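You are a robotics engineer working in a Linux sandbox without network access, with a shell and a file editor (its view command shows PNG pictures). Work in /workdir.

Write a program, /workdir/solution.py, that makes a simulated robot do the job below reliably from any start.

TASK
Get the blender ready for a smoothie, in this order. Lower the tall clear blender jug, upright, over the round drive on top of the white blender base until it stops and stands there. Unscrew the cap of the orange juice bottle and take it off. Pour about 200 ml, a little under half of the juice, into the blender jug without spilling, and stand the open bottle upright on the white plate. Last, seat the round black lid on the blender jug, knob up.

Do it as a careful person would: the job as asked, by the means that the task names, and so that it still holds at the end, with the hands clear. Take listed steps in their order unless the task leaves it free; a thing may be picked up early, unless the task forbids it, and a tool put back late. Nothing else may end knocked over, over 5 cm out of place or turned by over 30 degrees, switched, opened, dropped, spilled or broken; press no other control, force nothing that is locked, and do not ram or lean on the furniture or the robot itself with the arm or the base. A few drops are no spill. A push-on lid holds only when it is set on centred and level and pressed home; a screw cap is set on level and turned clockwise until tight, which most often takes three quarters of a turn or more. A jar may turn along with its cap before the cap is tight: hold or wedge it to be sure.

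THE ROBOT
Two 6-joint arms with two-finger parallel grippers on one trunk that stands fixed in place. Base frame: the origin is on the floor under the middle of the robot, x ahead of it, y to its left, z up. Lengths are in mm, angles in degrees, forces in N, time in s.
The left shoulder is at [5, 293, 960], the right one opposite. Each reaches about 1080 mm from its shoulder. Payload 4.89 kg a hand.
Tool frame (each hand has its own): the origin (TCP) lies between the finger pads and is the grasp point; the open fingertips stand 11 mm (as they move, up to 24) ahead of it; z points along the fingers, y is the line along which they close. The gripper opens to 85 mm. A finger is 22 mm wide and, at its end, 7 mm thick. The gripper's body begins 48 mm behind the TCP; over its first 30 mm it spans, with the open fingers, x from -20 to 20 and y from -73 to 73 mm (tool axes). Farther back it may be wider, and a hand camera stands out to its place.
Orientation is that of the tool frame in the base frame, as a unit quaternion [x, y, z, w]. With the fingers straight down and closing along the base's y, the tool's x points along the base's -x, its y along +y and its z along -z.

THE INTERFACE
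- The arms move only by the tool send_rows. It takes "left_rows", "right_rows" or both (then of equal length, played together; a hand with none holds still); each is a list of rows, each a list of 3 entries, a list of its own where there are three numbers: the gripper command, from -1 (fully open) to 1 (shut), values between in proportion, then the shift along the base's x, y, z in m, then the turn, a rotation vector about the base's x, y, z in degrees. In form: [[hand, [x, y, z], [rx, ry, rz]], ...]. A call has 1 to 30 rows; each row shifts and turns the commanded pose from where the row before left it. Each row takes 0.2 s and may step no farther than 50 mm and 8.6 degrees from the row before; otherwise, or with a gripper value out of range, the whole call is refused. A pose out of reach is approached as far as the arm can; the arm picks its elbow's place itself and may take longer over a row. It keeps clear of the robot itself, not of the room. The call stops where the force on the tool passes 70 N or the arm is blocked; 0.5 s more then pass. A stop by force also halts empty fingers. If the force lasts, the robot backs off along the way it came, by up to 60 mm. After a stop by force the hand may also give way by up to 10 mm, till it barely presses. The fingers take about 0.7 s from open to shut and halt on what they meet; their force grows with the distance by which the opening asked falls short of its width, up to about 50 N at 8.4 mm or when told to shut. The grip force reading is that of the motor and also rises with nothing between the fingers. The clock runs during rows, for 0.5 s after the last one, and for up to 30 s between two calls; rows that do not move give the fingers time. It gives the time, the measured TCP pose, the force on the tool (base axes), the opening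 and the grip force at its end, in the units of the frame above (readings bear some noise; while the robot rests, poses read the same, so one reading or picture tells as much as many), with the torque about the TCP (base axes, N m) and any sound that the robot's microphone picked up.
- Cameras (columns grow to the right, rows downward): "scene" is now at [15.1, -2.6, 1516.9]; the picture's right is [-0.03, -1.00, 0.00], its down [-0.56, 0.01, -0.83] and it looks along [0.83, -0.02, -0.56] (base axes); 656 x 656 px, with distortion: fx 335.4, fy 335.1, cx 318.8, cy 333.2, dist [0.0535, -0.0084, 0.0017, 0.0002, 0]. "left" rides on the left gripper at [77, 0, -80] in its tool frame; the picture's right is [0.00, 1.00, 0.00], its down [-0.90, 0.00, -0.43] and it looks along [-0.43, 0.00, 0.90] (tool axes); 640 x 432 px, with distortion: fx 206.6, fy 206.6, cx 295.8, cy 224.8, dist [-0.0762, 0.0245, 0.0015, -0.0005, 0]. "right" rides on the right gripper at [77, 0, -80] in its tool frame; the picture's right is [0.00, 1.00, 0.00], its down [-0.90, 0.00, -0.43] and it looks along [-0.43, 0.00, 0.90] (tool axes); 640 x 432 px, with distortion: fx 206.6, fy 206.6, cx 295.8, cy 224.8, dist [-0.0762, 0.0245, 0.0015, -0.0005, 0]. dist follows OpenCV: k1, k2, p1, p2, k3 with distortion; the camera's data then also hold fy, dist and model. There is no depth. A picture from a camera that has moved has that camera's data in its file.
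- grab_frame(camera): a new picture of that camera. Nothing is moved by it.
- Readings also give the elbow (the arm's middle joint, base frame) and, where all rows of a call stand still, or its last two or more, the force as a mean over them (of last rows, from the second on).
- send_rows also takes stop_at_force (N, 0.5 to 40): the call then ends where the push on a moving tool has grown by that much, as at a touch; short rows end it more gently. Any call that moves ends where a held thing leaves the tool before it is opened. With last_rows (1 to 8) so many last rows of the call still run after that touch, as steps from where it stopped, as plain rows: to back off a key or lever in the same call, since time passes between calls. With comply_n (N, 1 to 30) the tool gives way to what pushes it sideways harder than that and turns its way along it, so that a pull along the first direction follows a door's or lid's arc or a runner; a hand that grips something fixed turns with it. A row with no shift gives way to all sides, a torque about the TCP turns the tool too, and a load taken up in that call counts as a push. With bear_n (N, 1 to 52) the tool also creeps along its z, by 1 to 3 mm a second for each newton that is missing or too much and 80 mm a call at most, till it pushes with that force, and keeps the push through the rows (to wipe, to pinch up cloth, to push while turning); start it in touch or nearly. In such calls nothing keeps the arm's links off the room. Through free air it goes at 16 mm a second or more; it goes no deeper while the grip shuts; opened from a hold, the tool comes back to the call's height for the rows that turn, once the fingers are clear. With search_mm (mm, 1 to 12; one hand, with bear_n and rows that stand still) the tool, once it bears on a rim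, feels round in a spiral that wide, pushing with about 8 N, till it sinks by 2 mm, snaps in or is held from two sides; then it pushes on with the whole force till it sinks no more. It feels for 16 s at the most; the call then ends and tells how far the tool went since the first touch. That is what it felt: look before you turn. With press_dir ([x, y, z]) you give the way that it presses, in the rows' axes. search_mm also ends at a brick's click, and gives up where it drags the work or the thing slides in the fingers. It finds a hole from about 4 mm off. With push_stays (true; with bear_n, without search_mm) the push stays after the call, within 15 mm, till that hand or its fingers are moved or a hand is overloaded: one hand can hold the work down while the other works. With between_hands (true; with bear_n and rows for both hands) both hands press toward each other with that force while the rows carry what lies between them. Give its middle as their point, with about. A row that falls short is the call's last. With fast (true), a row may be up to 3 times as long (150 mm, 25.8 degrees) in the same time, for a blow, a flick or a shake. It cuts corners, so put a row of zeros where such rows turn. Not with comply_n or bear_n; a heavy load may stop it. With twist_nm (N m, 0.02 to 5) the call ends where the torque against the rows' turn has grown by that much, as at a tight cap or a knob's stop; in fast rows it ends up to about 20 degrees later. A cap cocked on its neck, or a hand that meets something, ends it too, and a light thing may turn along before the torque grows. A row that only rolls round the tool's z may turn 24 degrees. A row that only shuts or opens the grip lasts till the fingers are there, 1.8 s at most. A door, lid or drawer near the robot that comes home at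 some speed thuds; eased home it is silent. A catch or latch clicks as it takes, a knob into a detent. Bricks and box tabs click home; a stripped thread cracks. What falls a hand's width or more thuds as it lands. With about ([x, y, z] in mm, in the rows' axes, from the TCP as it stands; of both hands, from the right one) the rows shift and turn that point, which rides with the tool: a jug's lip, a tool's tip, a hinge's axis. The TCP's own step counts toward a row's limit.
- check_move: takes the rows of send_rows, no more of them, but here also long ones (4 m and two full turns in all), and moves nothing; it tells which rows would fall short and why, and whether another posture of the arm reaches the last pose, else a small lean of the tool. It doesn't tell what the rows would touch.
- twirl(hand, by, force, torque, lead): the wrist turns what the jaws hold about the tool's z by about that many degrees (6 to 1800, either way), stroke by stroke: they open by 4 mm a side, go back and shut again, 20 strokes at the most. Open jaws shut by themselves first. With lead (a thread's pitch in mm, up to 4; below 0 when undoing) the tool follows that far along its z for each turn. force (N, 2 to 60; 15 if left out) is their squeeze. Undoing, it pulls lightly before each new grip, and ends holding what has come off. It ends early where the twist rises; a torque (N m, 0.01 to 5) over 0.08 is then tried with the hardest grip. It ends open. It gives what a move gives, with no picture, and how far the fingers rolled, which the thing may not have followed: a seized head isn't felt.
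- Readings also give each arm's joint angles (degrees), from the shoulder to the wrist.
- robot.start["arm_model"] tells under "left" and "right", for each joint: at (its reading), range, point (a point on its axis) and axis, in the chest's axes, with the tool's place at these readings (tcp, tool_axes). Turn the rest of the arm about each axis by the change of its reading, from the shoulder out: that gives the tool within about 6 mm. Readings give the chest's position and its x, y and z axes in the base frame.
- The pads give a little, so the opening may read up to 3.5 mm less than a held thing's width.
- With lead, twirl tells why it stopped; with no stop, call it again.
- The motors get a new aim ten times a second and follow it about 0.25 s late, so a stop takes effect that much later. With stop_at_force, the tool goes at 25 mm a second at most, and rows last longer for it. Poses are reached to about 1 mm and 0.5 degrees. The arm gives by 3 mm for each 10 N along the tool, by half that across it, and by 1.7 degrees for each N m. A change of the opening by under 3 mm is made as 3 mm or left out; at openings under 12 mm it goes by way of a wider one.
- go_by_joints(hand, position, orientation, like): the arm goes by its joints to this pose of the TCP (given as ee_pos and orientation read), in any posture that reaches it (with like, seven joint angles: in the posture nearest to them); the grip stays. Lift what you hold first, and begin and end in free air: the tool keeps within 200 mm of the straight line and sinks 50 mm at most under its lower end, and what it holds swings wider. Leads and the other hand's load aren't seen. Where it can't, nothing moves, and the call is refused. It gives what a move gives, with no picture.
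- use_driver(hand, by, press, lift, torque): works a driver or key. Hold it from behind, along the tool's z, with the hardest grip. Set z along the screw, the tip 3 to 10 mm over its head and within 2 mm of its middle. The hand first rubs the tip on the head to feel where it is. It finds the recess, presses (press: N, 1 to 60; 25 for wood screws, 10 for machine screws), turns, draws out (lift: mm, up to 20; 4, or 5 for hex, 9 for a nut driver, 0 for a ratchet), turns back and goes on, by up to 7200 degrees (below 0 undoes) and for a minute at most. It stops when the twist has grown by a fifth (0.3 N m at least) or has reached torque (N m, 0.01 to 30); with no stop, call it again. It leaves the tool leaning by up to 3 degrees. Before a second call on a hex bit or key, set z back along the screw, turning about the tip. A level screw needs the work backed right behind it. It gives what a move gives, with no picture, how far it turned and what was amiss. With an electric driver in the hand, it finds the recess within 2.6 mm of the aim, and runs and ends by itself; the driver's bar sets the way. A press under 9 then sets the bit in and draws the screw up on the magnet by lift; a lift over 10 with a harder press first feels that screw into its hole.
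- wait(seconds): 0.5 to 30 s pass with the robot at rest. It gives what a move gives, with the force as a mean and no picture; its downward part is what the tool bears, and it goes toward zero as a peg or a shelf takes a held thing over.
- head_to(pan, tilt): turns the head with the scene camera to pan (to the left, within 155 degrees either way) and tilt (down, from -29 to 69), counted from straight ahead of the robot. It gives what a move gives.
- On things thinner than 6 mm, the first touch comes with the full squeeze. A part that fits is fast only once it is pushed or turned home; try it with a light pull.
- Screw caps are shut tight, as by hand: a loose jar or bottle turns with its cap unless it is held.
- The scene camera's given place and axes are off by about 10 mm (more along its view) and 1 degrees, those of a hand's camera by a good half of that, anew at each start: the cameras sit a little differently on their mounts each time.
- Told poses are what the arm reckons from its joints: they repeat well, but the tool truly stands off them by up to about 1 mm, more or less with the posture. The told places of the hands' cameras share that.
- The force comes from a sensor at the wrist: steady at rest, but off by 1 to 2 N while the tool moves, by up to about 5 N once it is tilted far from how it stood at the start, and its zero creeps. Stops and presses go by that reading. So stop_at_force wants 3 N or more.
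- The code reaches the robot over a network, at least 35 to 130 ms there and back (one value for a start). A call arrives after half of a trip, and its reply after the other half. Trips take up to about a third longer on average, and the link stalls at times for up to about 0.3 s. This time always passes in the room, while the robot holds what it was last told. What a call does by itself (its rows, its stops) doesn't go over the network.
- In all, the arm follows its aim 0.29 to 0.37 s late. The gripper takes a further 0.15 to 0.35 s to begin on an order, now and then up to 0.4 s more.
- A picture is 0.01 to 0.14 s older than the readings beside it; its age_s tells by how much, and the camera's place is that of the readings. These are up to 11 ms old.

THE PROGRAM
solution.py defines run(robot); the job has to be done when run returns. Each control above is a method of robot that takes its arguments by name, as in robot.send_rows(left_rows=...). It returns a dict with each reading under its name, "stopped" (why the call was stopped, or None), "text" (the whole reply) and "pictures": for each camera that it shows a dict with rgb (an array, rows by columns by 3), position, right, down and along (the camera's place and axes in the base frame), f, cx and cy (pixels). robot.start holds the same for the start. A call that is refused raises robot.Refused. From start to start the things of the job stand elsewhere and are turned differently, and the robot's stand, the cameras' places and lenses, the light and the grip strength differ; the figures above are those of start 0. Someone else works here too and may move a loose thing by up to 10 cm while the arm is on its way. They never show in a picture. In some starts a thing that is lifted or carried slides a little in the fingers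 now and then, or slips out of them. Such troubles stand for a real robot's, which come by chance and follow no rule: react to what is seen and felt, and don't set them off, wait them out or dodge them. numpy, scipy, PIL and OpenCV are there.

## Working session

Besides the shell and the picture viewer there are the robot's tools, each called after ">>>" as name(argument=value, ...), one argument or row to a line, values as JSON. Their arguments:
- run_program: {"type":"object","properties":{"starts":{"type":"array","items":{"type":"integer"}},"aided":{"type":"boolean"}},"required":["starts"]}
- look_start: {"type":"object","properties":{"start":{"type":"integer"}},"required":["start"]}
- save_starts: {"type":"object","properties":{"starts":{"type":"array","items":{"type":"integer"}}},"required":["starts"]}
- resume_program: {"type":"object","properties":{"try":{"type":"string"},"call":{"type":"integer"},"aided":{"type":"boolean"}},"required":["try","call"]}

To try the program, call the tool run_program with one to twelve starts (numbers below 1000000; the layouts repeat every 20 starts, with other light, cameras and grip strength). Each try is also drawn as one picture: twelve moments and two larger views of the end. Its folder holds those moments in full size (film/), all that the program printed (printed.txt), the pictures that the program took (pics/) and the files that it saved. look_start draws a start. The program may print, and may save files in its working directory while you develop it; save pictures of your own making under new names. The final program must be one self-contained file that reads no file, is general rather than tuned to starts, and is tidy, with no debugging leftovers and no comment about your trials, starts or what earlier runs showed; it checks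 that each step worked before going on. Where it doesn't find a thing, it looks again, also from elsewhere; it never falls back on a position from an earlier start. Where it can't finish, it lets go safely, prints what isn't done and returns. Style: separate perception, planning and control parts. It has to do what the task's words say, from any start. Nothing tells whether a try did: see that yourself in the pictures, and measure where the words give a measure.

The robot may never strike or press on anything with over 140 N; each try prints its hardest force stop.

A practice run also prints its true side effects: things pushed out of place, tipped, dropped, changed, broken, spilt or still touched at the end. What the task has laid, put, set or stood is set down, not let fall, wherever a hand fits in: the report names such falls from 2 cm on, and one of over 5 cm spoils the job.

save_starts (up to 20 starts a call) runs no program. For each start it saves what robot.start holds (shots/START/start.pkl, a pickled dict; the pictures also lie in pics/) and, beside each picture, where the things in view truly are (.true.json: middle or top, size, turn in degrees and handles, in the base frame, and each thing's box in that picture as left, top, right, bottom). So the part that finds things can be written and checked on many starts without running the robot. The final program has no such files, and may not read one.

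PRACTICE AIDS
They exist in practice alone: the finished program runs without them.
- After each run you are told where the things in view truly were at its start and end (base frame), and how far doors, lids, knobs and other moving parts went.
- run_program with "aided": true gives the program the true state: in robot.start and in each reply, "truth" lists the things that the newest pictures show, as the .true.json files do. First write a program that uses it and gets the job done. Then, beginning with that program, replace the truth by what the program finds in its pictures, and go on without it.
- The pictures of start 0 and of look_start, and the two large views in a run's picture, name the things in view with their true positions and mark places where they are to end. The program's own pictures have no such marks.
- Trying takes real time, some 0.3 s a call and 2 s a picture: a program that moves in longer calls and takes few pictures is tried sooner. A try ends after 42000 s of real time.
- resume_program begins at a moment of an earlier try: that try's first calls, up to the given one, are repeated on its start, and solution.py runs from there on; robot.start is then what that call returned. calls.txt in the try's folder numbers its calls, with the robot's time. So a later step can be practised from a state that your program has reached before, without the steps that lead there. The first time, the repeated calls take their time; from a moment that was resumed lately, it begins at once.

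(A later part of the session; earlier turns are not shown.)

```bash
cd /workdir; cat src/a_geometry.py src/a2_shapes.py src/b1_view.py
```

```text
"""Get the blender ready: jug on the base, cap off, 200 ml of juice in, bottle on the plate, lid on.

The left hand handles the jug, the cap and the lid; the right hand holds and pours the bottle.
The file has five parts: shapes and geometry, perception, planning, control, and the job itself.
Lengths are in mm, angles in degrees, forces in N and volumes in ml; places are in the base frame.
"""
import copy
import itertools
from collections import namedtuple

import numpy as np
from scipy import ndimage, optimize
from scipy.spatial.transform import Rotation

# ======================================================================================
# Shapes and geometry
# ======================================================================================

ORIGIN, UP = np.zeros(3), np.array([0.0, 0.0, 1.0])


class Trouble(Exception):
    """A step cannot be done; the text says why."""


def heading(angle):
    """Level unit vector(s) at this angle to the left of straight ahead."""
    angle = np.radians(angle)
    return np.stack([np.cos(angle), np.sin(angle), np.zeros_like(angle)], axis=-1)


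def bearing(vector):
    return float(np.degrees(np.arctan2(vector[1], vector[0])))


def wrap(angle):
    return (angle + 180.0) % 360.0 - 180.0


def unit(vectors):
    return vectors / np.linalg.norm(vectors, axis=-1, keepdims=True)


def at_height(place, z):
    return np.array([place[0], place[1], z], float)


def apart(a, b):
    """Level distance between two places."""
    return float(np.hypot(a[0] - b[0], a[1] - b[1]))


def grid(xs, ys, zs):
    """All places with these coordinates, indexed by x, y and z."""
    return np.stack(np.meshgrid(xs, ys, zs, indexing="ij"), axis=-1).astype(float)


def lattice(spans, step):
    """A list of the places, so far apart, that lie within these distances of the origin along x, y and z."""
    counts = np.floor(np.asarray(spans) / step + 1e-6)
    return step * grid(*(np.arange(-count, count + 1) for count in counts)).reshape(-1, 3)


def turn(axis, angle):
    return Rotation.from_rotvec(np.radians(angle) * unit(np.asarray(axis, float))).as_matrix()


def tool_axes(yaw, pitch):
    """Tool axes with the fingers pointing along yaw and down by pitch, the camera underneath."""
    return turn(UP, yaw) @ turn([0, 1, 0], pitch - 90) @ np.diag([-1.0, 1.0, -1.0])


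class Pose(namedtuple("Pose", "p R")):
    """A place and a set of axes (the columns of R). a @ b is the pose that b has within a."""

    def __matmul__(self, other):
        return Pose(self.outer(other.p), self.R @ other.R)

    @property
    def inverse(self):
        return Pose(self.inner(ORIGIN), self.R.T)

    @property
    def yaw(self):
        return bearing(self.R[:, 0])

    @property
    def lean(self):
        return float(np.degrees(np.arccos(min(self.R[2, 2], 1.0))))

    def moved(self, shift):
        return Pose(self.p + shift, self.R)

    def outer(self, points):
        """Own coordinates to the base frame."""
        return self.p + np.asarray(points) @ self.R.T

    def inner(self, points):
        """Base frame to own coordinates."""
        return (np.asarray(points) - self.p) @ self.R


def upright(foot, yaw=0.0):
    """The frame of a thing that stands at foot."""
    return Pose(np.array(foot, float), turn(UP, yaw))


def tipping(pivot, angles):
    """The change of a frame that tips about one of its points, by these angles about its x and y."""
    spin = Rotation.from_rotvec([*angles, 0], degrees=True).as_matrix()
    return Pose(pivot - spin @ pivot, spin)


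def between(start, end, step, twist):
    """Poses on the straight way from start (left out) to end, in steps no larger than given."""
    rotvec = Rotation.from_matrix(end.R @ start.R.T).as_rotvec()
    count = int(max(np.linalg.norm(end.p - start.p) / step, np.degrees(np.linalg.norm(rotvec)) / twist)) + 1
    shares = np.arange(1, count + 1)[:, None] / count
    turns = Rotation.from_rotvec(shares * rotvec).as_matrix() @ start.R
    return [Pose(p, R) for p, R in zip(start.p + shares * (end.p - start.p), turns)]


# The kitchen, from the counter's front corner at the side wall: x into the counter, y from the wall.
COUNTER_Z, COUNTER_THICK, FAR = 930.0, 30.0, 3000.0
FURNITURE = {
    "counter": ([0, -FAR, 0], [FAR, FAR, COUNTER_Z]),
    "side wall": ([-FAR, -FAR, 0], [FAR, 0, FAR]),
    "pinboard": ([-FAR, -FAR, 1230], [0, 20, FAR]),
    "back wall": ([640, -FAR, 0], [FAR, FAR, FAR]),
    "cupboard": ([325, 620, 1510], [FAR, FAR, FAR]),
    "airer": ([-FAR, 400, 0], [-690, 900, 1340]),
    "bread bin": ([250, 0, 0], [FAR, 420, 1130]),
    "sandwich press": ([175, 815, 0], [FAR, FAR, 1050]),
    "beaker": ([35, 1110, 0], [FAR, FAR, 1045]),
    "air fryer": ([60, 1220, 0], [FAR, FAR, 1270]),
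}

# The things of the job. Each has a frame at its foot, and the jug's handle points along its x.
JUG_HEIGHT, JUG_RADIUS, JUG_WALL = 206.5, 68.5, 3.0
COLLAR_RADIUS = 50.0
HUB_RADIUS, HUB_HEIGHT = 29.5, 29.0
HANDLE = np.array([[76, 181], [94, 179], [106, 168], [107, 150], [107, 130], [107, 110], [105, 92], [92, 83], [76, 77]])
HANDLE_THICK = 16.5
JUICE_LEVELS = np.array([25.0, 31.0, 50.0, 70.0, 85.0])
JUICE_RADII = np.array([44.5, 47.0, 54.5, 59.5, 61.0])
JUICE_VOLUMES = np.array([0.0, 35.0, 205.0, 420.0, 600.0])
JUICE_WEIGHT = 0.0102
BASE_HEIGHT, BASE_RADIUS, DRIVE_RADIUS = 150.0, 78.0, 14.6
BOTTLE_HEIGHT, BOTTLE_RADIUS, NECK_RADIUS, LABEL_FOOT = 198.0, 35.0, 17.0, 31.0
CAP_TOP, CAP_HEIGHT, CAP_RADIUS = 201.0, 16.0, 20.0
PLATE_RADIUS, PLATE_HEIGHT, PLATE_FLOOR = 100.0, 20.5, 6.0
LID_RADIUS, LID_EDGE, LID_PLUG, LID_HEIGHT, KNOB_RADIUS, KNOB_HEIGHT = 72.5, 26.0, 12.0, 40.0, 24.0, 12.0

OPEN, CAMERA = 85.0, np.array([77.0, 0.0, -80.0])


def handle_points(foot, angles):
    """The middle line of the jug's handle, from its upper end."""
    return foot + HANDLE[:, :1] * heading(angles)[..., None, :] + HANDLE[:, 1:] * UP


def fingertip(gap):
    """How far the fingertips stand ahead of the TCP at this opening."""
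    return 24.0 - 57.0 * (1 - np.sqrt(1 - ((gap / 2 - 6) / 57.0) ** 2))


# ======================================================================================
# Perception
# ======================================================================================

class View:
    """One picture with its camera, read at places given in the base frame.

    Places in the picture are complex numbers, column + 1j * row. The map orange is about 1 on juice,
    label and cap, and about 0 on white, grey and black things.
    """

    def __init__(self, picture):
        axes = Rotation.from_matrix(np.array([picture["right"], picture["down"], picture["along"]]).T)
        self.picture, self.pose = picture, Pose(np.array(picture["position"], float), axes.as_matrix())
        colour = ndimage.gaussian_filter(picture["rgb"].astype(np.float32), (0.7, 0.7, 0))
        red, blue = colour[..., 0], colour[..., 2]
        self.light = colour.mean(axis=2)
        self.orange = np.clip((0.7 * red - blue - 6) / (0.3 * red + 20), 0, 1)
        self.light_edges = self.edges(self.light, 1.5)
        self.dim_edges = self.edges(np.log(self.light + 4), 0.03)
        self.orange_edges = self.edges(red - blue, 6.0)

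    def posed(self, pose):
        other = copy.copy(self)
        other.pose = pose
        return other

    def mounted(self, mount):
        """The same view with its camera's pose corrected by a shift and a rotation vector in its own axes."""
        return self.posed(self.pose @ Pose(mount[:3], Rotation.from_rotvec(mount[3:], degrees=True).as_matrix()))

    def within(self, frame):
        """The same view, read at places given in this frame."""
        return self.posed(frame.inverse @ self.pose)

    @staticmethod
    def edges(image, floor):
        """The gradient, scaled so that it is about 1 long on every edge that is steeper than floor."""
        down, right = np.gradient(ndimage.gaussian_filter(image, 0.5))
        return (right + 1j * down) / (ndimage.maximum_filter(np.hypot(right, down), 5) + floor)

    def pixels(self, points):
        local = self.pose.inner(points)
        depth = np.maximum(local[..., 2], 1e-3)
        x, y = local[..., 0] / depth, local[..., 1] / depth
        k1, k2, p1, p2, k3 = self.picture["dist"]
        r2 = np.minimum(x * x + y * y, 4.0)
        scale = 1 + r2 * (k1 + r2 * (k2 + r2 * k3))
        column = self.picture["f"] * (x * scale + 2 * p1 * x * y + p2 * (r2 + 2 * x * x)) + self.picture["cx"]
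        row = self.picture["fy"] * (y * scale + 2 * p2 * x * y + p1 * (r2 + 2 * y * y)) + self.picture["cy"]
        return column + 1j * row

    @staticmethod
    def read(image, pixels, outside=0.0):
        return ndimage.map_coordinates(image, [pixels.imag, pixels.real], order=1, cval=outside)

    def at(self, image, points):
        return self.read(image, self.pixels(points))

    def course(self, points, tangents):
        """Where a curve's points lie in the picture, and the curve's direction there."""
        pixels = self.pixels(points)
        step = self.pixels(points + 0.1 * unit(tangents)) - pixels
        return pixels, step / (np.abs(step) + 1e-9)

    def step(self, edges, points, tangents):
        """How clearly an edge follows a curve: 1 if the picture is higher on its left, -1 if on its right."""
        pixels, direction = self.course(points, tangents)
        gradient = self.read(edges, pixels) / (direction + 1e-9)
        return -gradient.imag * np.abs(gradient.imag) / (np.abs(gradient) + 1e-6)

    def line(self, points, tangents, width):
        """How clearly a line of this width (mm) follows a curve: 1 for a pale one, -1 for a dark one."""
        pixels, direction = self.course(points, tangents)
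        half = np.maximum(0.5 * width * self.picture["f"] / np.linalg.norm(points - self.pose.p, axis=-1), 1.2)
        left, right = ((self.read(self.light_edges, pixels + side * 1j * half * direction) / (direction + 1e-9)).imag
                       for side in (-1, 1))
        return np.maximum(np.minimum(left, -right), 0) - np.maximum(np.minimum(-left, right), 0)


def find_room(view):
    """The room's frame, from the counter's front edge and its end at the side wall, in the head's picture."""
    light = np.log(view.light + 10)

    def sharpest_drop(offsets, points, width):
        profile = view.at(light, points)
        drop = ndimage.uniform_filter1d(np.clip(profile[:-width] - profile[width:], -1, 2).mean(axis=1), width - 1)
        return offsets[drop.argmax() + width // 2], drop.max()

    xs, ys = np.arange(300, 700, 2.0), np.arange(-900, -400, 2.0)
    across_front = grid(xs, np.arange(-400, 500, 15.0), [COUNTER_Z - COUNTER_THICK])[:, :, 0]
    front, front_drop = sharpest_drop(xs, across_front, 6)
    across_end = grid(front + np.arange(20, 240, 6.0), ys, [COUNTER_Z])[:, :, 0].swapaxes(0, 1)
    wall, wall_drop = sharpest_drop(ys, across_end, 4)
    if min(front_drop, wall_drop) < 0.3:
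        return None
    return Pose(np.array([front, wall, 0.0]), np.eye(3))


# Straight stretches of the open gripper's outline as its own camera sees it: one side, tool frame, dark to the right.
GRIPPER_EDGES = np.array([
    [[9.8, -46.7, 7.4], [9.5, -42.6, 7.6]], [[8.0, -42.7, 9.25], [-8.0, -42.6, 9.2]],
    [[-11.1, -42.7, 4.6], [-11.1, -42.7, -24.5]], [[12.85, -70.1, -65.8], [12.3, -73.25, -44.7]],
    [[-11.8, -61.6, -44.8], [-12.1, -60.2, -57.8]], [[17.4, -29.65, -68.6], [17.3, -37.45, -59.45]],
    [[10.65, -14.3, -50.25], [10.5, -8.8, -50.15]], [[10.45, -6.2, -50.6], [10.45, -1.8, -51.8]],
    [[7.0, -55.85, -22.2], [6.85, -55.9, -4.6]], [[7.0, -65.45, -34.35], [7.15, -60.75, -32.75]]])


def find_mount(view, tool):
    """How a hand's camera really sits, from the outline of its open gripper against a pale background."""
    ends = tool.outer(np.concatenate([GRIPPER_EDGES, GRIPPER_EDGES[:, ::-1] * [1, -1, 1]]))
    tangents = np.repeat(ends[:, 1] - ends[:, 0], 8, axis=0)
    points = np.repeat(ends[:, 0], 8, axis=0) + np.tile(np.linspace(0, 1, 8), len(ends))[:, None] * tangents
    blurred = view.edges(ndimage.gaussian_filter(view.light, 3), 2.0)
    shifts = lattice([15, 15, 15], 1.5)
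    fits = view.step(blurred, points - (shifts @ view.pose.R.T)[:, None], tangents).sum(axis=1)
    mount = np.r_[shifts[fits.argmax()], 0, 0, 0]
    for reach in (7, 5, 3, 3):
        pixels, direction = view.mounted(mount).course(points, tangents)
        offsets = np.arange(-reach, reach + 0.1, 0.25)
        profile = view.read(view.light, pixels[:, None] + 1j * direction[:, None] * offsets, np.nan)
        fall = np.nan_to_num(-np.gradient(profile, axis=1))
        weight = np.maximum(fall - 0.5 * fall.max(axis=1, keepdims=True), 0) + 1e-9
        found = pixels + 1j * direction * (weight @ offsets) / weight.sum(axis=1)
        clear = (fall.max(axis=1) > 2) & np.isfinite(profile).all(axis=1)

        def misfit(trial):
            gaps = ((view.mounted(trial).pixels(points) - found) / direction).imag[clear]
            return np.r_[gaps, trial / [10, 10, 10, 1, 1, 1]]

        mount = optimize.least_squares(misfit, mount, loss="soft_l1", f_scale=0.3).x
    return mount if np.sum(np.abs(misfit(mount)) < 0.7) > 0.5 * len(points) else None
```

```bash
cd /workdir; cat src/b2_things.py src/c1_arm.py src/c2_space.py
```

```text
def circle(feet, radius, height, count=32):
    """Points and anticlockwise tangents of a level circle above each of the feet."""
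    angles = np.arange(count) * 360.0 / count
    return feet[..., None, :] + radius * heading(angles) + height * UP, heading(angles + 90)


def facing(view, points, tangents):
    """Which points of a circle lie on the side of an upright cylinder that faces the camera."""
    return np.sum(np.cross(tangents, UP) * (view.pose.p - points), axis=-1) > 0


def flanks(view, feet, radius, heights):
    """Points and tangents of an upright cylinder's two outline edges, with the cylinder on their left."""
    toward = view.pose.p - feet
    angle = np.degrees(np.arctan2(toward[..., 1], toward[..., 0]))[..., None]
    spread = np.degrees(np.arccos(np.minimum(radius / np.hypot(toward[..., 0], toward[..., 1]), 1)))[..., None]
    sides = np.repeat([1.0, -1.0], len(heights))
    points = feet[..., None, :] + radius * heading(angle + sides * spread) + np.tile(heights, 2)[:, None] * UP
    return points, sides[:, None] * UP


def near_half(view, edges, feet, radius, height):
    """How clearly an edge follows the half of a circle that faces the camera."""
    curve = circle(feet, radius, height, 48)
    near = facing(view, *curve)
    return np.sum(near * view.step(edges, *curve), axis=-1) / np.maximum(near.sum(axis=-1), 1)


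def drum_outline(view, edges, feet, radius, low, high):
    """How clearly an edge follows each point of a short upright cylinder's outline, seen from above."""
    top, bottom = circle(feet, radius, high), circle(feet, radius, low)
    return np.where(facing(view, *top), view.step(edges, *bottom), view.step(edges, *top))


def plate_match(view, feet):
    return view.step(view.light_edges, *circle(feet, PLATE_RADIUS, PLATE_HEIGHT, 48)).mean(axis=-1)


def far_rim_match(view, feet):
    """Over a bottle held above the plate, only the far side of its rim shows, to the left and right."""
    angles = bearing(view.pose.R[:, 2]) + np.r_[np.linspace(-95, -35, 12), np.linspace(35, 95, 12)]
    points = feet[..., None, :] + PLATE_RADIUS * heading(angles) + PLATE_HEIGHT * UP
    return view.step(view.light_edges, points, heading(angles + 90)).mean(axis=-1)


def drive_match(view, feet):
    edge = -view.step(view.light_edges, *circle(feet, DRIVE_RADIUS, BASE_HEIGHT, 16)).mean(axis=-1)
    dark = view.at(view.light, circle(feet, 7, BASE_HEIGHT, 4)[0]).max(axis=-1)
    white = np.percentile(view.at(view.light, circle(feet, 38, BASE_HEIGHT, 12)[0]), 25, axis=-1)
    return edge * np.clip((white - dark) / (0.5 * white + 10), 0, 1)


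def bottle_foot_match(view, feet):
    """The juice's lower edge and the white line under the label; these keep their places in a squeeze."""
    curve = circle(feet, BOTTLE_RADIUS, LABEL_FOOT, 24)
    near = facing(view, *curve)
    stripe = np.sum(near * view.line(*curve, 2.0), axis=-1) / np.maximum(near.sum(axis=-1), 1)
    return 0.5 * (stripe + near_half(view, view.orange_edges, feet, BOTTLE_RADIUS - 2, 3))


def bottle_match(view, feet):
    juice = view.step(view.orange_edges, *flanks(view, feet, BOTTLE_RADIUS - 0.3, np.linspace(10, 27, 4)))
    label = view.step(view.orange_edges, *flanks(view, feet, BOTTLE_RADIUS + 1, np.linspace(38, 100, 6)))
    inside = view.at(view.orange, feet[..., None, :] + np.outer([12, 22, 45, 70], UP)).mean(axis=-1)
    fit = 0.25 * juice.mean(axis=-1) + 0.25 * label.mean(axis=-1) + 0.5 * bottle_foot_match(view, feet)
    return np.minimum(2 * inside, 1) * fit


def cap_match(view, feet):
    edge = drum_outline(view, view.orange_edges, feet, CAP_RADIUS, 0, CAP_HEIGHT)
    inside = view.at(view.orange, circle(feet, 12, CAP_HEIGHT, 6)[0]).mean(axis=-1)
    return inside * np.maximum(edge, 0).mean(axis=-1)


def collar_match(view, feet):
    sides = view.step(view.light_edges, *flanks(view, feet, COLLAR_RADIUS, [6, 14, 22])).mean(axis=-1)
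    return -0.7 * near_half(view, view.light_edges, feet, COLLAR_RADIUS, 0) - 0.3 * sides


def hub_match(view, feet):
    return view.step(view.light_edges, *circle(feet, HUB_RADIUS, HUB_HEIGHT)).mean(axis=-1)


def rim_match(view, feet):
    return np.abs(view.line(*circle(feet, JUG_RADIUS, JUG_HEIGHT, 48), JUG_WALL)).mean(axis=-1)


def jug_match(view, feet):
    """The steel hub shows anywhere, the rim over the dark counter and the black collar on the white base."""
    outline = collar_match if feet[..., 2].min() > COUNTER_Z + BASE_HEIGHT / 2 else rim_match
    return 0.6 * (hub_match(view, feet) + outline(view, feet))


def lid_match(view, feet):
    """The lid is as dark as the counter; what shows is the shade under its near edge and under its knob's."""
    edge = near_half(view, view.dim_edges, feet, LID_RADIUS, LID_EDGE - 2)
    knob = near_half(view, view.dim_edges, feet, KNOB_RADIUS, LID_HEIGHT - 2)
    pale = np.percentile(view.at(view.light, circle(feet, 50, LID_EDGE, 8)[0]), 80, axis=-1)
    return np.sqrt(np.maximum(edge, 0) * np.maximum(knob, 0)) * np.clip((130 - pale) / 40, 0, 1)


def raised_lid_match(view, feet):
    """At the jug's top the lid stands out black against the tiles."""
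    return -drum_outline(view, view.dim_edges, feet, LID_RADIUS, LID_PLUG + 1, LID_EDGE - 0.5).mean(axis=-1)


def find_handle(views, foot):
    """Which way the jug's black handle points, and how clearly that way beats any other (2 is clear)."""
    angles = np.arange(-180, 180, 2.0)
    line = handle_points(foot, angles)
    tangents = np.tile(np.diff(line, axis=1), (1, 3, 1))
    points = np.tile(line[:, :-1], (1, 3, 1)) + np.repeat([1 / 6, 1 / 2, 5 / 6], len(HANDLE) - 1)[:, None] * tangents
    fit = 0
    for view in views:
        left = 0.5 * HANDLE_THICK * unit(np.cross(tangents, points - view.pose.p))
        sides = np.array([view.step(view.light_edges, points + left, tangents),
                          -view.step(view.light_edges, points - left, tangents)])
        fit += (sides.min(axis=0) + sides.mean(axis=0) + np.abs(sides).min(axis=0)).mean(axis=-1)
    best = angles[fit.argmax()]
    return best, (fit.max() - fit[np.abs(wrap(angles - best)) > 20].max()) / (fit.std() + 1e-9)


def juice_volume(view, foot):
    """How much juice the jug holds, from the far edge of its surface; None if no surface shows."""
    levels = np.arange(JUICE_LEVELS[0], JUICE_LEVELS[-1], 0.25)
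    radii = np.interp(levels, JUICE_LEVELS, JUICE_RADII)
    angles = bearing(foot - view.pose.p) + np.linspace(-65, 65, 40)
    points = foot + radii[:, None, None] * heading(angles) + levels[:, None, None] * UP
    below = np.minimum(4 * view.at(view.orange, points - 3 * UP), 1)
    edge = view.step(view.orange_edges, points, heading(angles + 90))
    fit = ndimage.gaussian_filter1d((below * edge).mean(axis=1), 2)
    return float(np.interp(levels[fit.argmax()], JUICE_LEVELS, JUICE_VOLUMES)) if fit.max() > 0.25 else None


def locate(match, views, centre, reach, rise=0.0):
    """The foot within reach (along x, y) and rise of centre that the views bear out best, and how well they do."""
    coarse = np.clip(min(np.linalg.norm(view.pose.p - centre - 100 * UP) for view in views) / 100, 1.5, 4.0)
    spans = np.r_[np.broadcast_to(reach, 2), rise]
    for step in (coarse, coarse / 3, coarse / 12):
        feet = centre + lattice(spans, step)
        fits = np.concatenate([sum(match(view, part) for view in views)
                               for part in np.array_split(feet, len(feet) // 4000 + 1)])
        centre, spans = feet[fits.argmax()], (spans > 0) * step
    return centre, fits.max() / len(views)


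def locate_held(match, view, frame, pivot, swing, slide):
    """The frame of a held thing that may have swung about pivot and slid, and how well the view bears it out."""
    swing, slide = np.r_[swing, 0], np.array(slide)
    for step in (1.5, 0.5):
        trials = [frame @ tipping(pivot, angles[:2]) for angles in lattice(swing, step / 2)]
        feet = lattice(slide, step)
        fits = np.array([match(view.within(trial), feet) for trial in trials])
        trial, foot = np.unravel_index(fits.argmax(), fits.shape)
        frame = trials[trial] @ upright(feet[foot])
        swing, slide = (swing > 0) * step / 2, (slide > 0) * step
    return frame, fits.max()


# How each thing is seen in the hand: its match, how far it may swing about its x and y and slide along its
# x, y and z, and the least shift of its foot that can be told from no shift.
HELD = {
    "jug": (hub_match, (9, 9), (0, 0, 0), 0),
    "bottle": (bottle_foot_match, (0, 12), (0, 0, 30), 10),
    "lid": (raised_lid_match, (0, 12), (9, 3, 6), 5),
}

# How each thing is looked for: by which hand, with which match and how good a fit; at what height on it the
# camera aims, from how far, how steeply and along which yaws; and in which part of the room (middle, reach).
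Sought = namedtuple("Sought", "hand match clear aim distance slope yaws middle reach")
FRONT, SIDE = (0, -25, -45, 45, 20, -75, 75), (65, 45, 85, 30, -60, -40, 0)
SOUGHT = {
    "base": Sought("left", drive_match, 0.6, 150, 350, 38, FRONT, (370, 600), (220, 250)),
    "jug": Sought("left", jug_match, 0.38, 100, 340, 62, FRONT, (130, 700), (130, 300)),
    "lid": Sought("left", lid_match, 0.35, 30, 400, 50, SIDE, (130, 980), (130, 220)),
    "bottle": Sought("right", bottle_match, 0.42, 70, 340, 35, FRONT, (130, 480), (130, 300)),
    "plate": Sought("right", plate_match, 0.45, 20, 380, 62, FRONT, (130, 220), (130, 200)),
}


# ======================================================================================
# Planning
# ======================================================================================

class ArmModel:
    """Closed-form kinematics of one arm in its elbow-up posture, and balls that cover its links."""

    def __init__(self, model, chest):
        real = [0, 1, 3, 4, 5, 6]
        point = np.array(model["point"])[real] + chest
        axis = np.array(model["axis"])[real]
        self.limits = np.array(model["range"])[real]
        self.base = point[0]
        self.side = np.sign(self.base[1])
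        inward = -self.side * axis[1]
        self.upper = np.linalg.norm(np.cross(point[2] - point[1], inward))
        self.fore = np.linalg.norm(np.cross(point[3] - point[2], inward))
        self.offset = (point[4] - self.base) @ inward
        self.crank = abs((point[5] - point[4]) @ axis[4])
        self.hand = (np.array(model["tcp"]) + chest - point[4]) @ np.array(model["tool_axes"][2])

    def solve(self, places, axes):
        """Joint angles (NaN out of reach) and the balls' centres and radii for many tool poses."""
        finger = axes[:, :, 2]
        wrist = places - self.hand * finger
        out = wrist - self.base
        with np.errstate(invalid="ignore"):
            swing = np.degrees(np.arctan2(out[:, 1], out[:, 0])
                               + self.side * np.arcsin(self.offset / np.hypot(out[:, 0], out[:, 1])))
            ahead, inward = heading(swing), heading(swing - self.side * 90)
            crank = unit(self.side * np.cross(inward, finger))
            root = wrist - self.crank * crank - self.offset * inward
            far, high = np.sum((root - self.base) * ahead, 1), root[:, 2] - self.base[2]
            bend = np.arccos((far ** 2 + high ** 2 - self.upper ** 2 - self.fore ** 2)
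                             / (2 * self.upper * self.fore))
        lean = np.arctan2(far, high) - np.arctan2(self.fore * np.sin(bend), self.upper + self.fore * np.cos(bend))
        elbow = self.base + self.upper * (np.sin(lean)[:, None] * ahead + np.cos(lean)[:, None] * UP)
        rise = np.arctan2(crank[:, 2], np.sum(crank * ahead, 1))
        roll = np.arctan2(np.sum(axes[:, :, 1] * crank, 1), -np.sum(axes[:, :, 0] * crank, 1))
        joints = np.degrees([lean, bend, lean + bend + rise,
                             np.arccos(np.sum(finger * inward, 1)), -self.side * roll]).T
        joints = np.column_stack([-self.side * swing, joints])
        links = [(self.base + 138 * inward, elbow + 138 * inward, 52, 6),
                 (elbow + 10 * inward, elbow + 150 * inward, 68, 3),
                 (elbow + 7 * inward, root + 7 * inward, 42, 8),
                 (root - 20 * inward, root + self.offset * inward, 48, 4),
                 (wrist - (self.crank + 25) * crank, wrist, 48, 4),
                 (wrist - 25 * finger, places - 135 * finger, 46, 4)]
        centres = np.stack([a + t * (b - a) for a, b, _, n in links for t in np.linspace(0, 1, n)], axis=1)
        return joints, centres, np.repeat([link[2] for link in links], [link[3] for link in links])


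def hand_balls(gap):
    """Balls (x, y, z, radius in the tool frame) that cover a gripper and its camera."""
    balls = [(0, 0, -105, 38), (0, 0, -72, 27), (78, 0, -97, 23), (52, 0, -105, 14), (-42, 0, -105, 30)]
    for side in (1, -1):
        balls += [(0, side * (gap / 2 + 3), fingertip(gap) - 10, 12), (0, side * (gap / 2 + 6), -15, 14),
                  (0, side * (gap / 2 + 16), -42, 17), (0, side * (gap / 4 + 34), -68, 19)]
    return np.array(balls, float)


def sized(points, radius):
    points = np.atleast_2d(points)
    return np.column_stack([points, np.full(len(points), float(radius))])


def ring(radius, height, count, thickness):
    return sized(circle(ORIGIN, radius, height, count)[0], thickness)


# Balls that cover the things while they are carried, in each thing's own frame.
BALLS = {
    "jug": np.vstack([ring(COLLAR_RADIUS - 11, 12, 12, 13), sized(np.outer([65, 105, 145], UP), 65),
                      ring(JUG_RADIUS - 10, JUG_HEIGHT - 12, 16, 14), sized(handle_points(ORIGIN, 0.0), 12)]),
    "bottle": np.vstack([ring(BOTTLE_RADIUS - 10, 10, 8, 11), sized(np.outer([40, 65, 90, 110, 128], UP), 36),
                         sized(152 * UP, 28), sized(np.outer([170, 186], UP), NECK_RADIUS + 2)]),
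    "lid": ring(LID_RADIUS - 10, 12, 16, 12),
    "cap": ring(CAP_RADIUS - 8, 8, 6, 9),
}

# Upright cylinders that cover the things while they stand: the part's name, its foot, radius and height.
POSTS = {
    "jug": [("jug", ORIGIN, COLLAR_RADIUS + 6, 45), ("jug", 45 * UP, JUG_RADIUS, JUG_HEIGHT - 45),
            ("handle", [80, 0, 65], 12, 125), ("handle", [107, 0, 75], 12, 108)],
    "base": [("base", ORIGIN, BASE_RADIUS + 28, 115), ("base", ORIGIN, BASE_RADIUS - 8, BASE_HEIGHT)],
    "bottle": [("bottle", ORIGIN, BOTTLE_RADIUS + 1, 160), ("bottle", ORIGIN, CAP_RADIUS + 4, CAP_TOP)],
    "plate": [("plate", ORIGIN, PLATE_RADIUS + 1, PLATE_HEIGHT)],
    "lid": [("lid", ORIGIN, LID_RADIUS + 2, LID_EDGE + 6), ("lid", ORIGIN, KNOB_RADIUS + 2, LID_HEIGHT)],
    "cap": [("cap", ORIGIN, CAP_RADIUS, CAP_HEIGHT)],
}


def box_distance(points, low, high):
    beyond = np.maximum(np.asarray(low) - points, points - np.asarray(high))
    return np.linalg.norm(np.maximum(beyond, 0), axis=-1) + np.minimum(beyond.max(axis=-1), 0)


def post_distance(points, foot, radius, height):
    """Signed distance to an upright cylinder."""
    radial = np.linalg.norm(points[..., :2] - foot[:2], axis=-1) - radius
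    axial = np.maximum(foot[2] - points[..., 2], points[..., 2] - foot[2] - height)
    return np.hypot(np.maximum(radial, 0), np.maximum(axial, 0)) + np.minimum(np.maximum(radial, axial), 0)


# Where three of the things belong: on which other thing, and how far above its foot.
SEATS = {"jug": ("base", BASE_HEIGHT), "bottle": ("plate", PLATE_FLOOR), "lid": ("jug", JUG_HEIGHT - LID_PLUG)}


def supports(foot):
    """The parts that lie under a thing which has its foot at this height."""
    tops = {0: ("counter",), PLATE_FLOOR: ("counter", "plate"), BASE_HEIGHT: ("base",),
            BASE_HEIGHT + JUG_HEIGHT: ("jug", "handle")}
    return tops[min(tops, key=lambda top: abs(COUNTER_Z + top - foot[2]))]


class World:
    """Where the room and the standing things are believed to be, and which things have been lost from sight."""

    def __init__(self):
        self.room = None
        self.things = {}
        self.lost = set()
        self.surveyed = False

    def counter(self, x, y):
        """A place on the counter, from its front edge and the side wall."""
        return self.room.outer([x, y, COUNTER_Z])

    def seat(self, name):
        """Where a thing's foot belongs."""
        below, height = SEATS[name]
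        return self.things[below].p + height * UP

    def landing(self, name, place):
        """Where a thing's foot comes to stand when it is let go above this place."""
        seated = name in SEATS and apart(place, self.seat(name)) < 60
        return at_height(place, self.seat(name)[2] if seated else COUNTER_Z)

    def distances(self, points):
        """Name and signed distance of every obstacle, for an array of points."""
        local = self.room.inner(points)
        for name, (low, high) in FURNITURE.items():
            yield name, box_distance(local, low, high)
        if not self.surveyed:
            yield "things not found yet", box_distance(local, [-30, 0, 0], [FAR, FAR, COUNTER_Z + JUG_HEIGHT])
        for thing, frame in self.things.items():
            for name, foot, radius, height in POSTS[thing]:
                yield name, post_distance(points, frame.outer(foot), radius, height)
        yield "trunk", box_distance(points, [-90, -520, 0], [170, 520, 810])
        yield "mast", post_distance(points, np.array([-30.0, 0, 0]), 65, 1620)
```

```bash
cd /workdir; cat src/c3_planner.py src/c4_plans.py src/d1_hand.py
```

```text
# A hand's way through poses with this opening and these balls riding on it. touching names what the hand
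# and its load are meant to come close to; other is the other hand's leg, if not as it stands now.
Leg = namedtuple("Leg", "hand poses gap load touching other", defaults=(OPEN, None, (), None))


class Navigator:
    """Judges ways for the hands and finds routes between poses."""

    AMPLE = 25.0

    def __init__(self, start, world, stance):
        """stance(hand) gives a hand as it stands now, as a leg of one pose."""
        chest = np.array(start["chest position"])
        self.arms = {hand: ArmModel(start["arm_model"][hand], chest) for hand in ("left", "right")}
        self.world, self.stance = world, stance

    def body(self, leg):
        """Joint angles along a leg, the balls' centres and radii, and how many balls belong to the arm."""
        poses = [leg.poses[0]]
        for pose in leg.poses[1:]:
            poses += between(poses[-1], pose, 20, 8)
        places, axes = np.array([pose.p for pose in poses]), np.array([pose.R for pose in poses])
        joints, centres, radii = self.arms[leg.hand].solve(places, axes)
        balls = hand_balls(leg.gap) if leg.load is None else np.vstack([hand_balls(leg.gap), leg.load])
        riding = places[:, None] + np.einsum("nij,kj->nki", axes, balls[:, :3])
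        return joints, np.concatenate([centres, riding], axis=1), np.r_[radii, balls[:, 3]], len(radii)

    def margins(self, leg):
        """Room to spare along a leg, by what limits it: mm to obstacles, and joint play scaled alike."""
        joints, centres, radii, links = self.body(leg)
        if np.isnan(joints).any() or np.abs(np.diff(joints, axis=0)).max(initial=0) > 60:
            return {"reach": -FAR}
        limits = self.arms[leg.hand].limits.copy()
        limits[2, 0], limits[4] = 12, (20, 160)
        margins = {"joints": 3 * np.minimum(joints - limits[:, 0], limits[:, 1] - joints).min()}
        for name, distance in self.world.distances(centres):
            gaps = (distance - radii)[:, 1:links if name in leg.touching else None]
            margins[name] = min(margins.get(name, FAR), gaps.min())
        margins["own arm"] = self.ball_gap(centres[:, 18:], radii[18:], centres[:, :3], radii[:3] + 12)
        other = leg.other or self.stance("left" if leg.hand == "right" else "right")
        _, theirs, their_radii, _ = self.body(other._replace(load=None) if "load" in leg.touching else other)
        margins["other arm"] = self.ball_gap(centres, radii, theirs, their_radii)
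        return margins

    @staticmethod
    def ball_gap(centres, radii, others, other_radii):
        spans = np.linalg.norm(centres[:, :, None] - others[:, None], axis=-1)
        return np.nanmin(spans - radii[:, None] - other_radii, initial=FAR)

    def clearance(self, legs, hopeless=-FAR):
        """The least margin on any of the legs; the search ends once that is below hopeless."""
        least = FAR
        for leg in legs:
            least = min(least, *self.margins(leg).values())
            if least < hopeless:
                break
        return least

    def choose(self, options, legs, what):
        """The best of (dislike, plan) options: the clearance of legs(plan) counts up to AMPLE, less the dislike."""
        best, merit = None, -FAR
        for dislike, plan in sorted(options, key=lambda option: option[0]):
            if self.AMPLE - dislike <= merit:
                break
            needed = max(2.0, merit + dislike)
            clearance = min(self.clearance(legs(plan), needed), self.AMPLE)
            if clearance > needed:
                best, merit = plan, clearance - dislike
        if best is None:
            raise Trouble(f"there is no clear way {what}")
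        return best

    def route(self, hand, goal):
        """Poses that take a hand to goal and keep clear, by way of raised or drawn-back places if need be."""
        now = self.stance(hand)
        start = now.poses[0]
        wanted = min(self.AMPLE, self.clearance([now, now._replace(poses=[goal])]) - 2)
        best, most = None, -FAR
        for way in self.detours(start, goal, now.load is None):
            clearance = self.clearance([now._replace(poses=[start] + way)])
            if clearance > most + 1:
                best, most = way, clearance
            if most >= wanted:
                break
        if most < min(wanted, 3.0) or most < -20:
            raise Trouble(f"there is no clear way for the {hand} hand")
        return best

    def detours(self, start, goal, may_tilt):
        """Ways to the goal, shortest first."""
        front = self.world.room.p[0]
        top = max(start.p[2], goal.p[2])
        half = Rotation.from_matrix(goal.R @ start.R.T).as_rotvec() / 2
        midway = Rotation.from_rotvec(half).as_matrix() @ start.R
        ways = []
        for z, x in itertools.product(top + np.array([0, 40, 90, 150, 220]), front + np.array([FAR, 170, 90, 20])):
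            first, last = (np.array([min(pose.p[0], x), pose.p[1], z]) for pose in (start, goal))
            middle = (first + last) / 2
            ways += [[Pose(first, start.R), Pose(last, goal.R)], [Pose(first, start.R)], [Pose(last, goal.R)],
                     [Pose(middle, midway)], [Pose(first, goal.R)], [Pose(last, start.R)]]
            if may_tilt:
                steep = tool_axes(0, 70)
                ways += [[Pose(middle, steep)], [Pose(first, steep), Pose(last, steep)]]

        def length(way):
            places = [start.p] + [pose.p for pose in way] + [goal.p]
            return np.linalg.norm(np.diff(places, axis=0), axis=1).sum() + 10 * len(way)

        return [way + [goal] for way in [[]] + sorted(ways, key=length)]


class Grasp(namedtuple("Grasp", "name hold width opening squeeze way_out")):
    """How a thing is held: the tool's pose in the thing's frame, the width between the fingers, the openings
    asked to come in and to hold, and the shift in the thing's frame by which the hand draws back."""

    @property
    def load(self):
        balls = BALLS[self.name]
        return np.column_stack([self.hold.inner(balls[:, :3]), balls[:, 3]])

    def outside(self, frame, share=1.0):
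        """The tool's pose on its way in to the thing that stands in this frame."""
        return frame @ self.hold.moved(share * self.way_out)


def jug_grasp(yaw, side, pitch):
    """A pinch on the rim, to the left (side 1) or right of the axis; yaw counts from the handle."""
    place = np.array([0, side * (JUG_RADIUS - 2.5), JUG_HEIGHT - 14 - 0.45 * (pitch - 50)])
    hold = upright(ORIGIN, yaw) @ Pose(place, tool_axes(0, pitch))
    return Grasp("jug", hold, 6.0, 50.0, 0.0, -72 * hold.R[:, 2])


def lid_grasp(pitch):
    """A pinch on the knob, with the fingertips just above the lid's top."""
    axes = tool_axes(0, pitch)
    tips = axes @ [11, 0, fingertip(2 * KNOB_RADIUS)]
    hold = Pose(np.array([-tips[0] - 1.5, 0, LID_HEIGHT - KNOB_HEIGHT + 1 - tips[2]]), axes)
    return Grasp("lid", hold, 2 * KNOB_RADIUS + 2, 66.0, 0.0, -55 * axes[:, 2])


BOTTLE_GRASP = Grasp("bottle", Pose(np.array([-4, 0, 90]), tool_axes(0, 20)), 66.0, OPEN, 59.0, np.array([-85, 0, 30]))
CAP_GRASP = Grasp("cap", Pose(23.0 * UP, tool_axes(0, 90)), 39.5, 62.0, 34.0, 60 * UP)

HOVER = 35.0
SEATING_YAWS = range(-60, 46, 15)
POUR_TILTS = [0, 45, 60, 70, 80, 100]
POUR_HEIGHTS = [80, 75, 54, 41, 33, 28]
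POUR_OFFSETS = [150, 72, 40, 33, 33, 33]


def pour_frame(jug, yaw, rise, tilt):
    """The bottle's frame when it is tilted to the left of yaw, with its lip above the jug's rim."""
    axes = turn(heading(yaw), -tilt) @ turn(UP, yaw)
    lip = (jug + (JUG_HEIGHT + rise + np.interp(tilt, POUR_TILTS, POUR_HEIGHTS)) * UP
           - np.interp(tilt, POUR_TILTS, POUR_OFFSETS) * heading(yaw + 90))
    return Pose(lip - axes @ [0, NECK_RADIUS, BOTTLE_HEIGHT], axes)


def viewpoint(target, distance, yaw, slope):
    """The tool pose whose camera sees target from this distance, along yaw and down by slope, past the fingers."""
    axes = tool_axes(yaw, slope + 15)
    return Pose(target - distance * tool_axes(yaw, slope)[:, 2] - axes @ CAMERA, axes)


class Planner(Navigator):
    """Chooses the grasps, places and viewpoints of the job."""

    def resting(self, hand):
        return Pose(np.array([self.world.room.p[0] - 10, 330 if hand == "left" else -260, 1330]), tool_axes(0, 80))

    def backdrops(self, hand):
        """Poses from which a hand's camera sees its fingers against the pale walls."""
        side = 1 if hand == "left" else -1
        for x, y, yaw, pitch in ((120, 220, 0, 45), (100, 120, -10, 35), (120, 260, 15, 40), (80, 200, -25, 30)):
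            pose = Pose(np.array([self.world.room.p[0] + x, side * y, 1350]), tool_axes(side * yaw, pitch))
            if self.clearance([Leg(hand, [pose])]) > 15:
                yield pose

    def viewpoints(self, hand, target, distance, slope, yaws):
        """A viewpoint for each of the yaws from which there is room to look."""
        for yaw in yaws:
            for farther, steeper in itertools.product((0, 80, -60), (0, 10, -12, -24)):
                pose = viewpoint(target, distance + farther, yaw, slope + steeper)
                if self.clearance([Leg(hand, [pose])]) > 15:
                    yield pose
                    break

    @staticmethod
    def taking(hand, grasp, frame, reach=1.0, rise=HOVER):
        """The legs of taking a thing that stands in this frame: the way in and the way up."""
        tool = frame @ grasp.hold
        near = (grasp.name, *supports(frame.p))
        return [Leg(hand, [grasp.outside(frame, reach), tool], grasp.opening, None, near),
                Leg(hand, [tool, tool.moved(rise * UP)], grasp.width, None, near)]

    def setting(self, hand, grasp, frame, rise=HOVER):
        """The legs of setting a thing down in this frame: the way out and the way down."""
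        way_out, way_down = self.taking(hand, grasp, frame, rise=rise)
        return [way_out, way_down._replace(load=grasp.load)]

    def jug_grasp(self):
        """The pinch that serves both to take the jug and to seat it."""
        jug = self.world.things["jug"]
        options = []
        for yaw, end, side, pitch in itertools.product(range(-60, 61, 15), SEATING_YAWS, (1, -1), (58, 50, 42, 35)):
            if abs(wrap(yaw + 90 * side - jug.yaw)) > 45:
                seated = upright(self.world.seat("jug"), jug.yaw + end - yaw)
                dislike = 0.03 * (abs(yaw) + abs(end + 15)) + 0.4 * (58 - pitch) + self.handle_dislike(seated)
                options.append((dislike, (jug_grasp(yaw - jug.yaw, side, pitch), seated)))

        def legs(plan):
            grasp, seated = plan
            return self.seating(grasp, seated) + self.taking("left", grasp, jug, 1.2)

        return self.choose(options, legs, "to take the jug")[0]

    @staticmethod
    def handle_dislike(seated):
        """The handle is in the way of the pouring hand if it points to the right and toward the robot."""
        return 10 * max(0.0, heading(seated.yaw) @ heading(-125.0))

    @staticmethod
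    def beside(grasp, seated):
        """The tool's pose with the jug held beside its seat, and far enough back for the camera to see the drive."""
        tool = seated @ grasp.hold
        aside, ahead = (unit(at_height(way, 0)) for way in (seated.p - tool.p, tool.R[:, 2]))
        return tool.moved(HOVER * UP + 80 * aside - 290 * max(0.85 + tool.R[2, 2], 0) * ahead)

    def seating(self, grasp, seated):
        hover = (seated @ grasp.hold).moved(HOVER * UP)
        legs = [Leg("left", [self.beside(grasp, seated), hover], grasp.width, grasp.load),
                *self.setting("left", grasp, seated)]
        return [leg._replace(touching=(*leg.touching, "jug", "handle")) for leg in legs]

    def jug_seat(self, grasp):
        """The frame in which to seat the held jug."""
        frames = {yaw: upright(self.world.seat("jug"), yaw - bearing(grasp.hold.R[:, 2])) for yaw in SEATING_YAWS}
        options = [(0.03 * abs(yaw + 15) + self.handle_dislike(frame), frame) for yaw, frame in frames.items()]
        return self.choose(options, lambda frame: self.seating(grasp, frame), "to seat the jug")

    def bottle_approach(self):
        """The bottle's frame, turned the way that the hand is to come from."""
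        foot = self.world.things["bottle"].p
        options = [(0.1 * abs(yaw - 15), upright(foot, yaw)) for yaw in range(-45, 76, 10)]
        return self.choose(options, lambda frame: self.taking("right", BOTTLE_GRASP, frame, 2), "to take the bottle")

    def unscrewing(self, grasp, bottle):
        """Where the held bottle is to stand for its opening, and the cap's frame as the left hand takes it."""
        spots = [self.world.counter(x, y) for x in (70, 120) for y in range(400, 700, 50)]
        stands = [(0, bottle)] + [(15 + 0.02 * apart(spot, bottle.p), upright(spot, 15)) for spot in spots]

        def legs(plan):
            stand, cap = plan
            holder = Leg("right", [stand @ grasp.hold], grasp.width, grasp.load)
            strokes = [upright(cap.p, cap.yaw + angle) for angle in (-30, 50, 130)]
            ways = ([frame @ CAP_GRASP.hold for frame in strokes], [CAP_GRASP.outside(frame) for frame in strokes])
            turning = [Leg("left", poses, CAP_GRASP.opening, None, ("load",), holder) for poses in ways]
            return turning + ([] if stand is bottle else self.setting("right", grasp, stand))

        options = [(dislike + 0.03 * abs(yaw + 45), (stand, upright(stand.p + (CAP_TOP - CAP_HEIGHT) * UP, yaw)))
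                   for dislike, stand in stands for yaw in range(-135, 76, 30)]
        return self.choose(options, legs, "to unscrew the cap")

    def free_spot(self, hand, grasp):
        """A frame on the counter, well away from the other things, in which to leave what a hand holds."""
        here = self.stance(hand).poses[0] @ grasp.hold.inverse
        options = []
        for x, y in itertools.product((80, 120, 160), range(350, 1000, 40)):
            spot = self.world.counter(x, y)
            crowding = max(200 - apart(spot, frame.p) for frame in [here, *self.world.things.values()])
            for yaw in (0, -30, 30):
                dislike = 0.2 * max(crowding, 0) + 0.01 * apart(spot, here.p) + 0.05 * abs(yaw)
                options.append((dislike, upright(spot, yaw - bearing(grasp.hold.R[:, 1]) + 90)))
        return self.choose(options, lambda frame: self.setting(hand, grasp, frame),
                           f"to put the {grasp.name} down")

    def pouring(self, grasp):
        """The yaw to pour at, by how much to raise the lip, and the left hand's pose for watching the juice."""
        jug = self.world.things["jug"].p
        away = Leg("left", [self.resting("left")])

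        def path(plan):
            poses = [pour_frame(jug, *plan, tilt) @ grasp.hold for tilt in (0, 22, 45, 60, 70, 80, 95)]
            return Leg("right", poses, grasp.width, grasp.load, other=away)

        options = [(0.05 * abs(yaw - 15) + 1.2 * rise, (yaw, rise))
                   for yaw in range(-25, 66, 10) for rise in (0, 8, 20)]
        yaw, rise = self.choose(options, lambda plan: [path(plan)], "to pour")
        options = [(0.05 * (abs(turned + 40) + far) + 0.5 * slope, viewpoint(jug + 50 * UP, far, turned, slope))
                   for turned in range(-70, 1, 10) for far in (240, 280, 330) for slope in (12, 20)]
        watch = self.choose(options, lambda pose: [Leg("left", [pose], other=path((yaw, rise)))], "to watch the jug")
        return yaw, rise, watch

    def plate_stand(self, grasp):
        """The frame in which to stand the held bottle on the plate."""
        options = [(0.1 * abs(yaw + 10), upright(self.world.seat("bottle"), yaw)) for yaw in range(-60, 51, 10)]
        return self.choose(options, lambda frame: self.setting("right", grasp, frame, 2 * HOVER),
                           "to stand the bottle on the plate")

    def lid_approach(self):
        """The grasp that serves both to take the lid and to seat it, and the lid's frame, turned to suit it."""
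        foot = self.world.things["lid"].p
        options = [(0.1 * abs(yaw - 50) + 0.03 * abs(end + 15) + 0.3 * (55 - pitch),
                    (lid_grasp(pitch), upright(foot, yaw), upright(self.world.seat("lid"), end)))
                   for yaw in range(-55, 66, 15) for end in range(-60, 31, 15) for pitch in (55, 47, 40, 34)]

        def legs(plan):
            grasp, start, end = plan
            return self.setting("left", grasp, end) + self.taking("left", grasp, start, 1.5)

        return self.choose(options, legs, "to take the lid")[:2]

    def lid_seat(self, grasp):
        """The frame in which to seat the held lid."""
        options = [(0.03 * abs(yaw + 15), upright(self.world.seat("lid"), yaw)) for yaw in range(-60, 31, 15)]
        return self.choose(options, lambda frame: self.setting("left", grasp, frame), "to seat the lid")


# ======================================================================================
# Control
# ======================================================================================

class Link:
    """The robot and its latest readings."""

    def __init__(self, robot):
        self.robot, self.readings = robot, robot.start

    def call(self, control, **arguments):
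        """Work a control; tells why it stopped early, or None."""
        try:
            self.readings = getattr(self.robot, control)(**arguments)
        except self.robot.Refused as refusal:
            raise Trouble(f"{control} was refused: {refusal}") from None
        return self.readings["stopped"]

    def wait(self, seconds):
        self.call("wait", seconds=seconds)

    def picture(self, camera):
        self.wait(0.5)
        return self.robot.grab_frame(camera=camera)["pictures"][camera]


class Hand:
    """One arm with its gripper and camera. grasp tells what it holds; way_out is set while it is at a thing."""

    ROWS = 30

    def __init__(self, link, name):
        self.link, self.name = link, name
        self.asked = OPEN
        self.mount = np.zeros(6)
        self.grasp = self.way_out = None

    def reading(self, name):
        return self.link.readings[f"{self.name}_{name}"]

    @property
    def pose(self):
        return Pose(np.array(self.reading("ee_pos")), Rotation.from_quat(self.reading("orientation")).as_matrix())

    @property
    def gap(self):
        return self.reading("finger_gap")

    @property
    def stance(self):
        return Leg(self.name, [self.pose], min(self.gap, OPEN), self.grasp and self.grasp.load)

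    @property
    def carried(self):
        """The frame of the thing held."""
        return self.pose @ self.grasp.hold.inverse

    def feels(self, grasp):
        """Whether the fingers stand as far apart as they do on this thing."""
        slack = min(0.6 * (grasp.width - grasp.squeeze), 10)
        return grasp.width - slack < self.gap < grasp.width + 8

    def look(self):
        return View(self.link.picture(self.name)).mounted(self.mount)

    def weigh(self, count, seconds=1.0):
        """The downward pull on the tool, as a mean of several readings."""
        pulls = []
        for _ in range(count):
            self.link.wait(seconds)
            pulls.append(-self.reading("mean force")[2])
        return float(np.mean(pulls))

    def row(self, start=upright(ORIGIN), end=upright(ORIGIN)):
        spin = Rotation.from_matrix(end.R @ start.R.T).as_rotvec(degrees=True)
        return [1 - 2 * self.asked / OPEN, ((end.p - start.p) / 1000).tolist(), spin.tolist()]

    def send(self, rows, **options):
        stopped = self.link.call("send_rows", **{f"{self.name}_rows": rows}, **options)
        if self.grasp and not self.feels(self.grasp):
            raise Trouble(f"the {self.grasp.name} slipped out of the {self.name} hand")
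        return stopped

    def glide(self, poses, speed, twist, **options):
        """Pass through the poses at so many mm and degrees a row, easing in and out; tells why it stopped early."""
        way = [self.pose]
        for pose in poses:
            way += between(way[-1], pose, speed / 3, twist / 3)
        while len(way) > 1:
            count = min(len(way) - 1, 3 * (self.ROWS - 2))
            marks = sorted({0, 1, *range(3, count - 1, 3), count - 1, count})
            stopped = self.send([self.row(way[a], way[b]) for a, b in zip(marks, marks[1:])], **options)
            if stopped:
                return stopped
            way = way[count:]
        return None

    def move(self, *poses, speed=None, twist=None, **options):
        """Go through the poses, more gently with a thing in the hand; a stop on the way is trouble."""
        usual = (24, 4.5) if self.grasp else (45, 8)
        stopped = self.glide(poses, speed or usual[0], twist or usual[1], **options)
        if stopped:
            raise Trouble(f"the {self.name} hand was stopped ({stopped})")

    def shift(self, shift, speed=12):
        self.move(self.pose.moved(shift), speed=speed)

    def creep(self, pose):
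        """Go the last stretch to a thing, which ends at a light touch."""
        self.move(pose, speed=5, twist=2, stop_at_force=5)

    def touch_down(self, depth, force):
        """Lower until the push has grown by force twice at the same height."""
        floor = at_height(self.pose.p, self.pose.p[2] - depth)
        for _ in range(6):
            before = self.pose
            if not self.glide([Pose(floor, before.R)], 1.5, 1, stop_at_force=force):
                break
            if before.p[2] - self.pose.p[2] < 2:
                return
        raise Trouble(f"the {self.name} hand met nothing firm on its way down")

    def press(self, force):
        """Push straight down with this force, then ease off till the hand barely presses."""
        self.send([self.row()] * 12, bear_n=force, press_dir=[0, 0, -1])
        self.shift(0.45 * force * UP, speed=2)

    def grip(self, gap):
        self.asked = gap
        self.send([self.row()] * 3)

    def twirl(self, angle, force, lead):
        self.link.call("twirl", hand=self.name, by=angle, force=force, lead=lead, torque=2)
```

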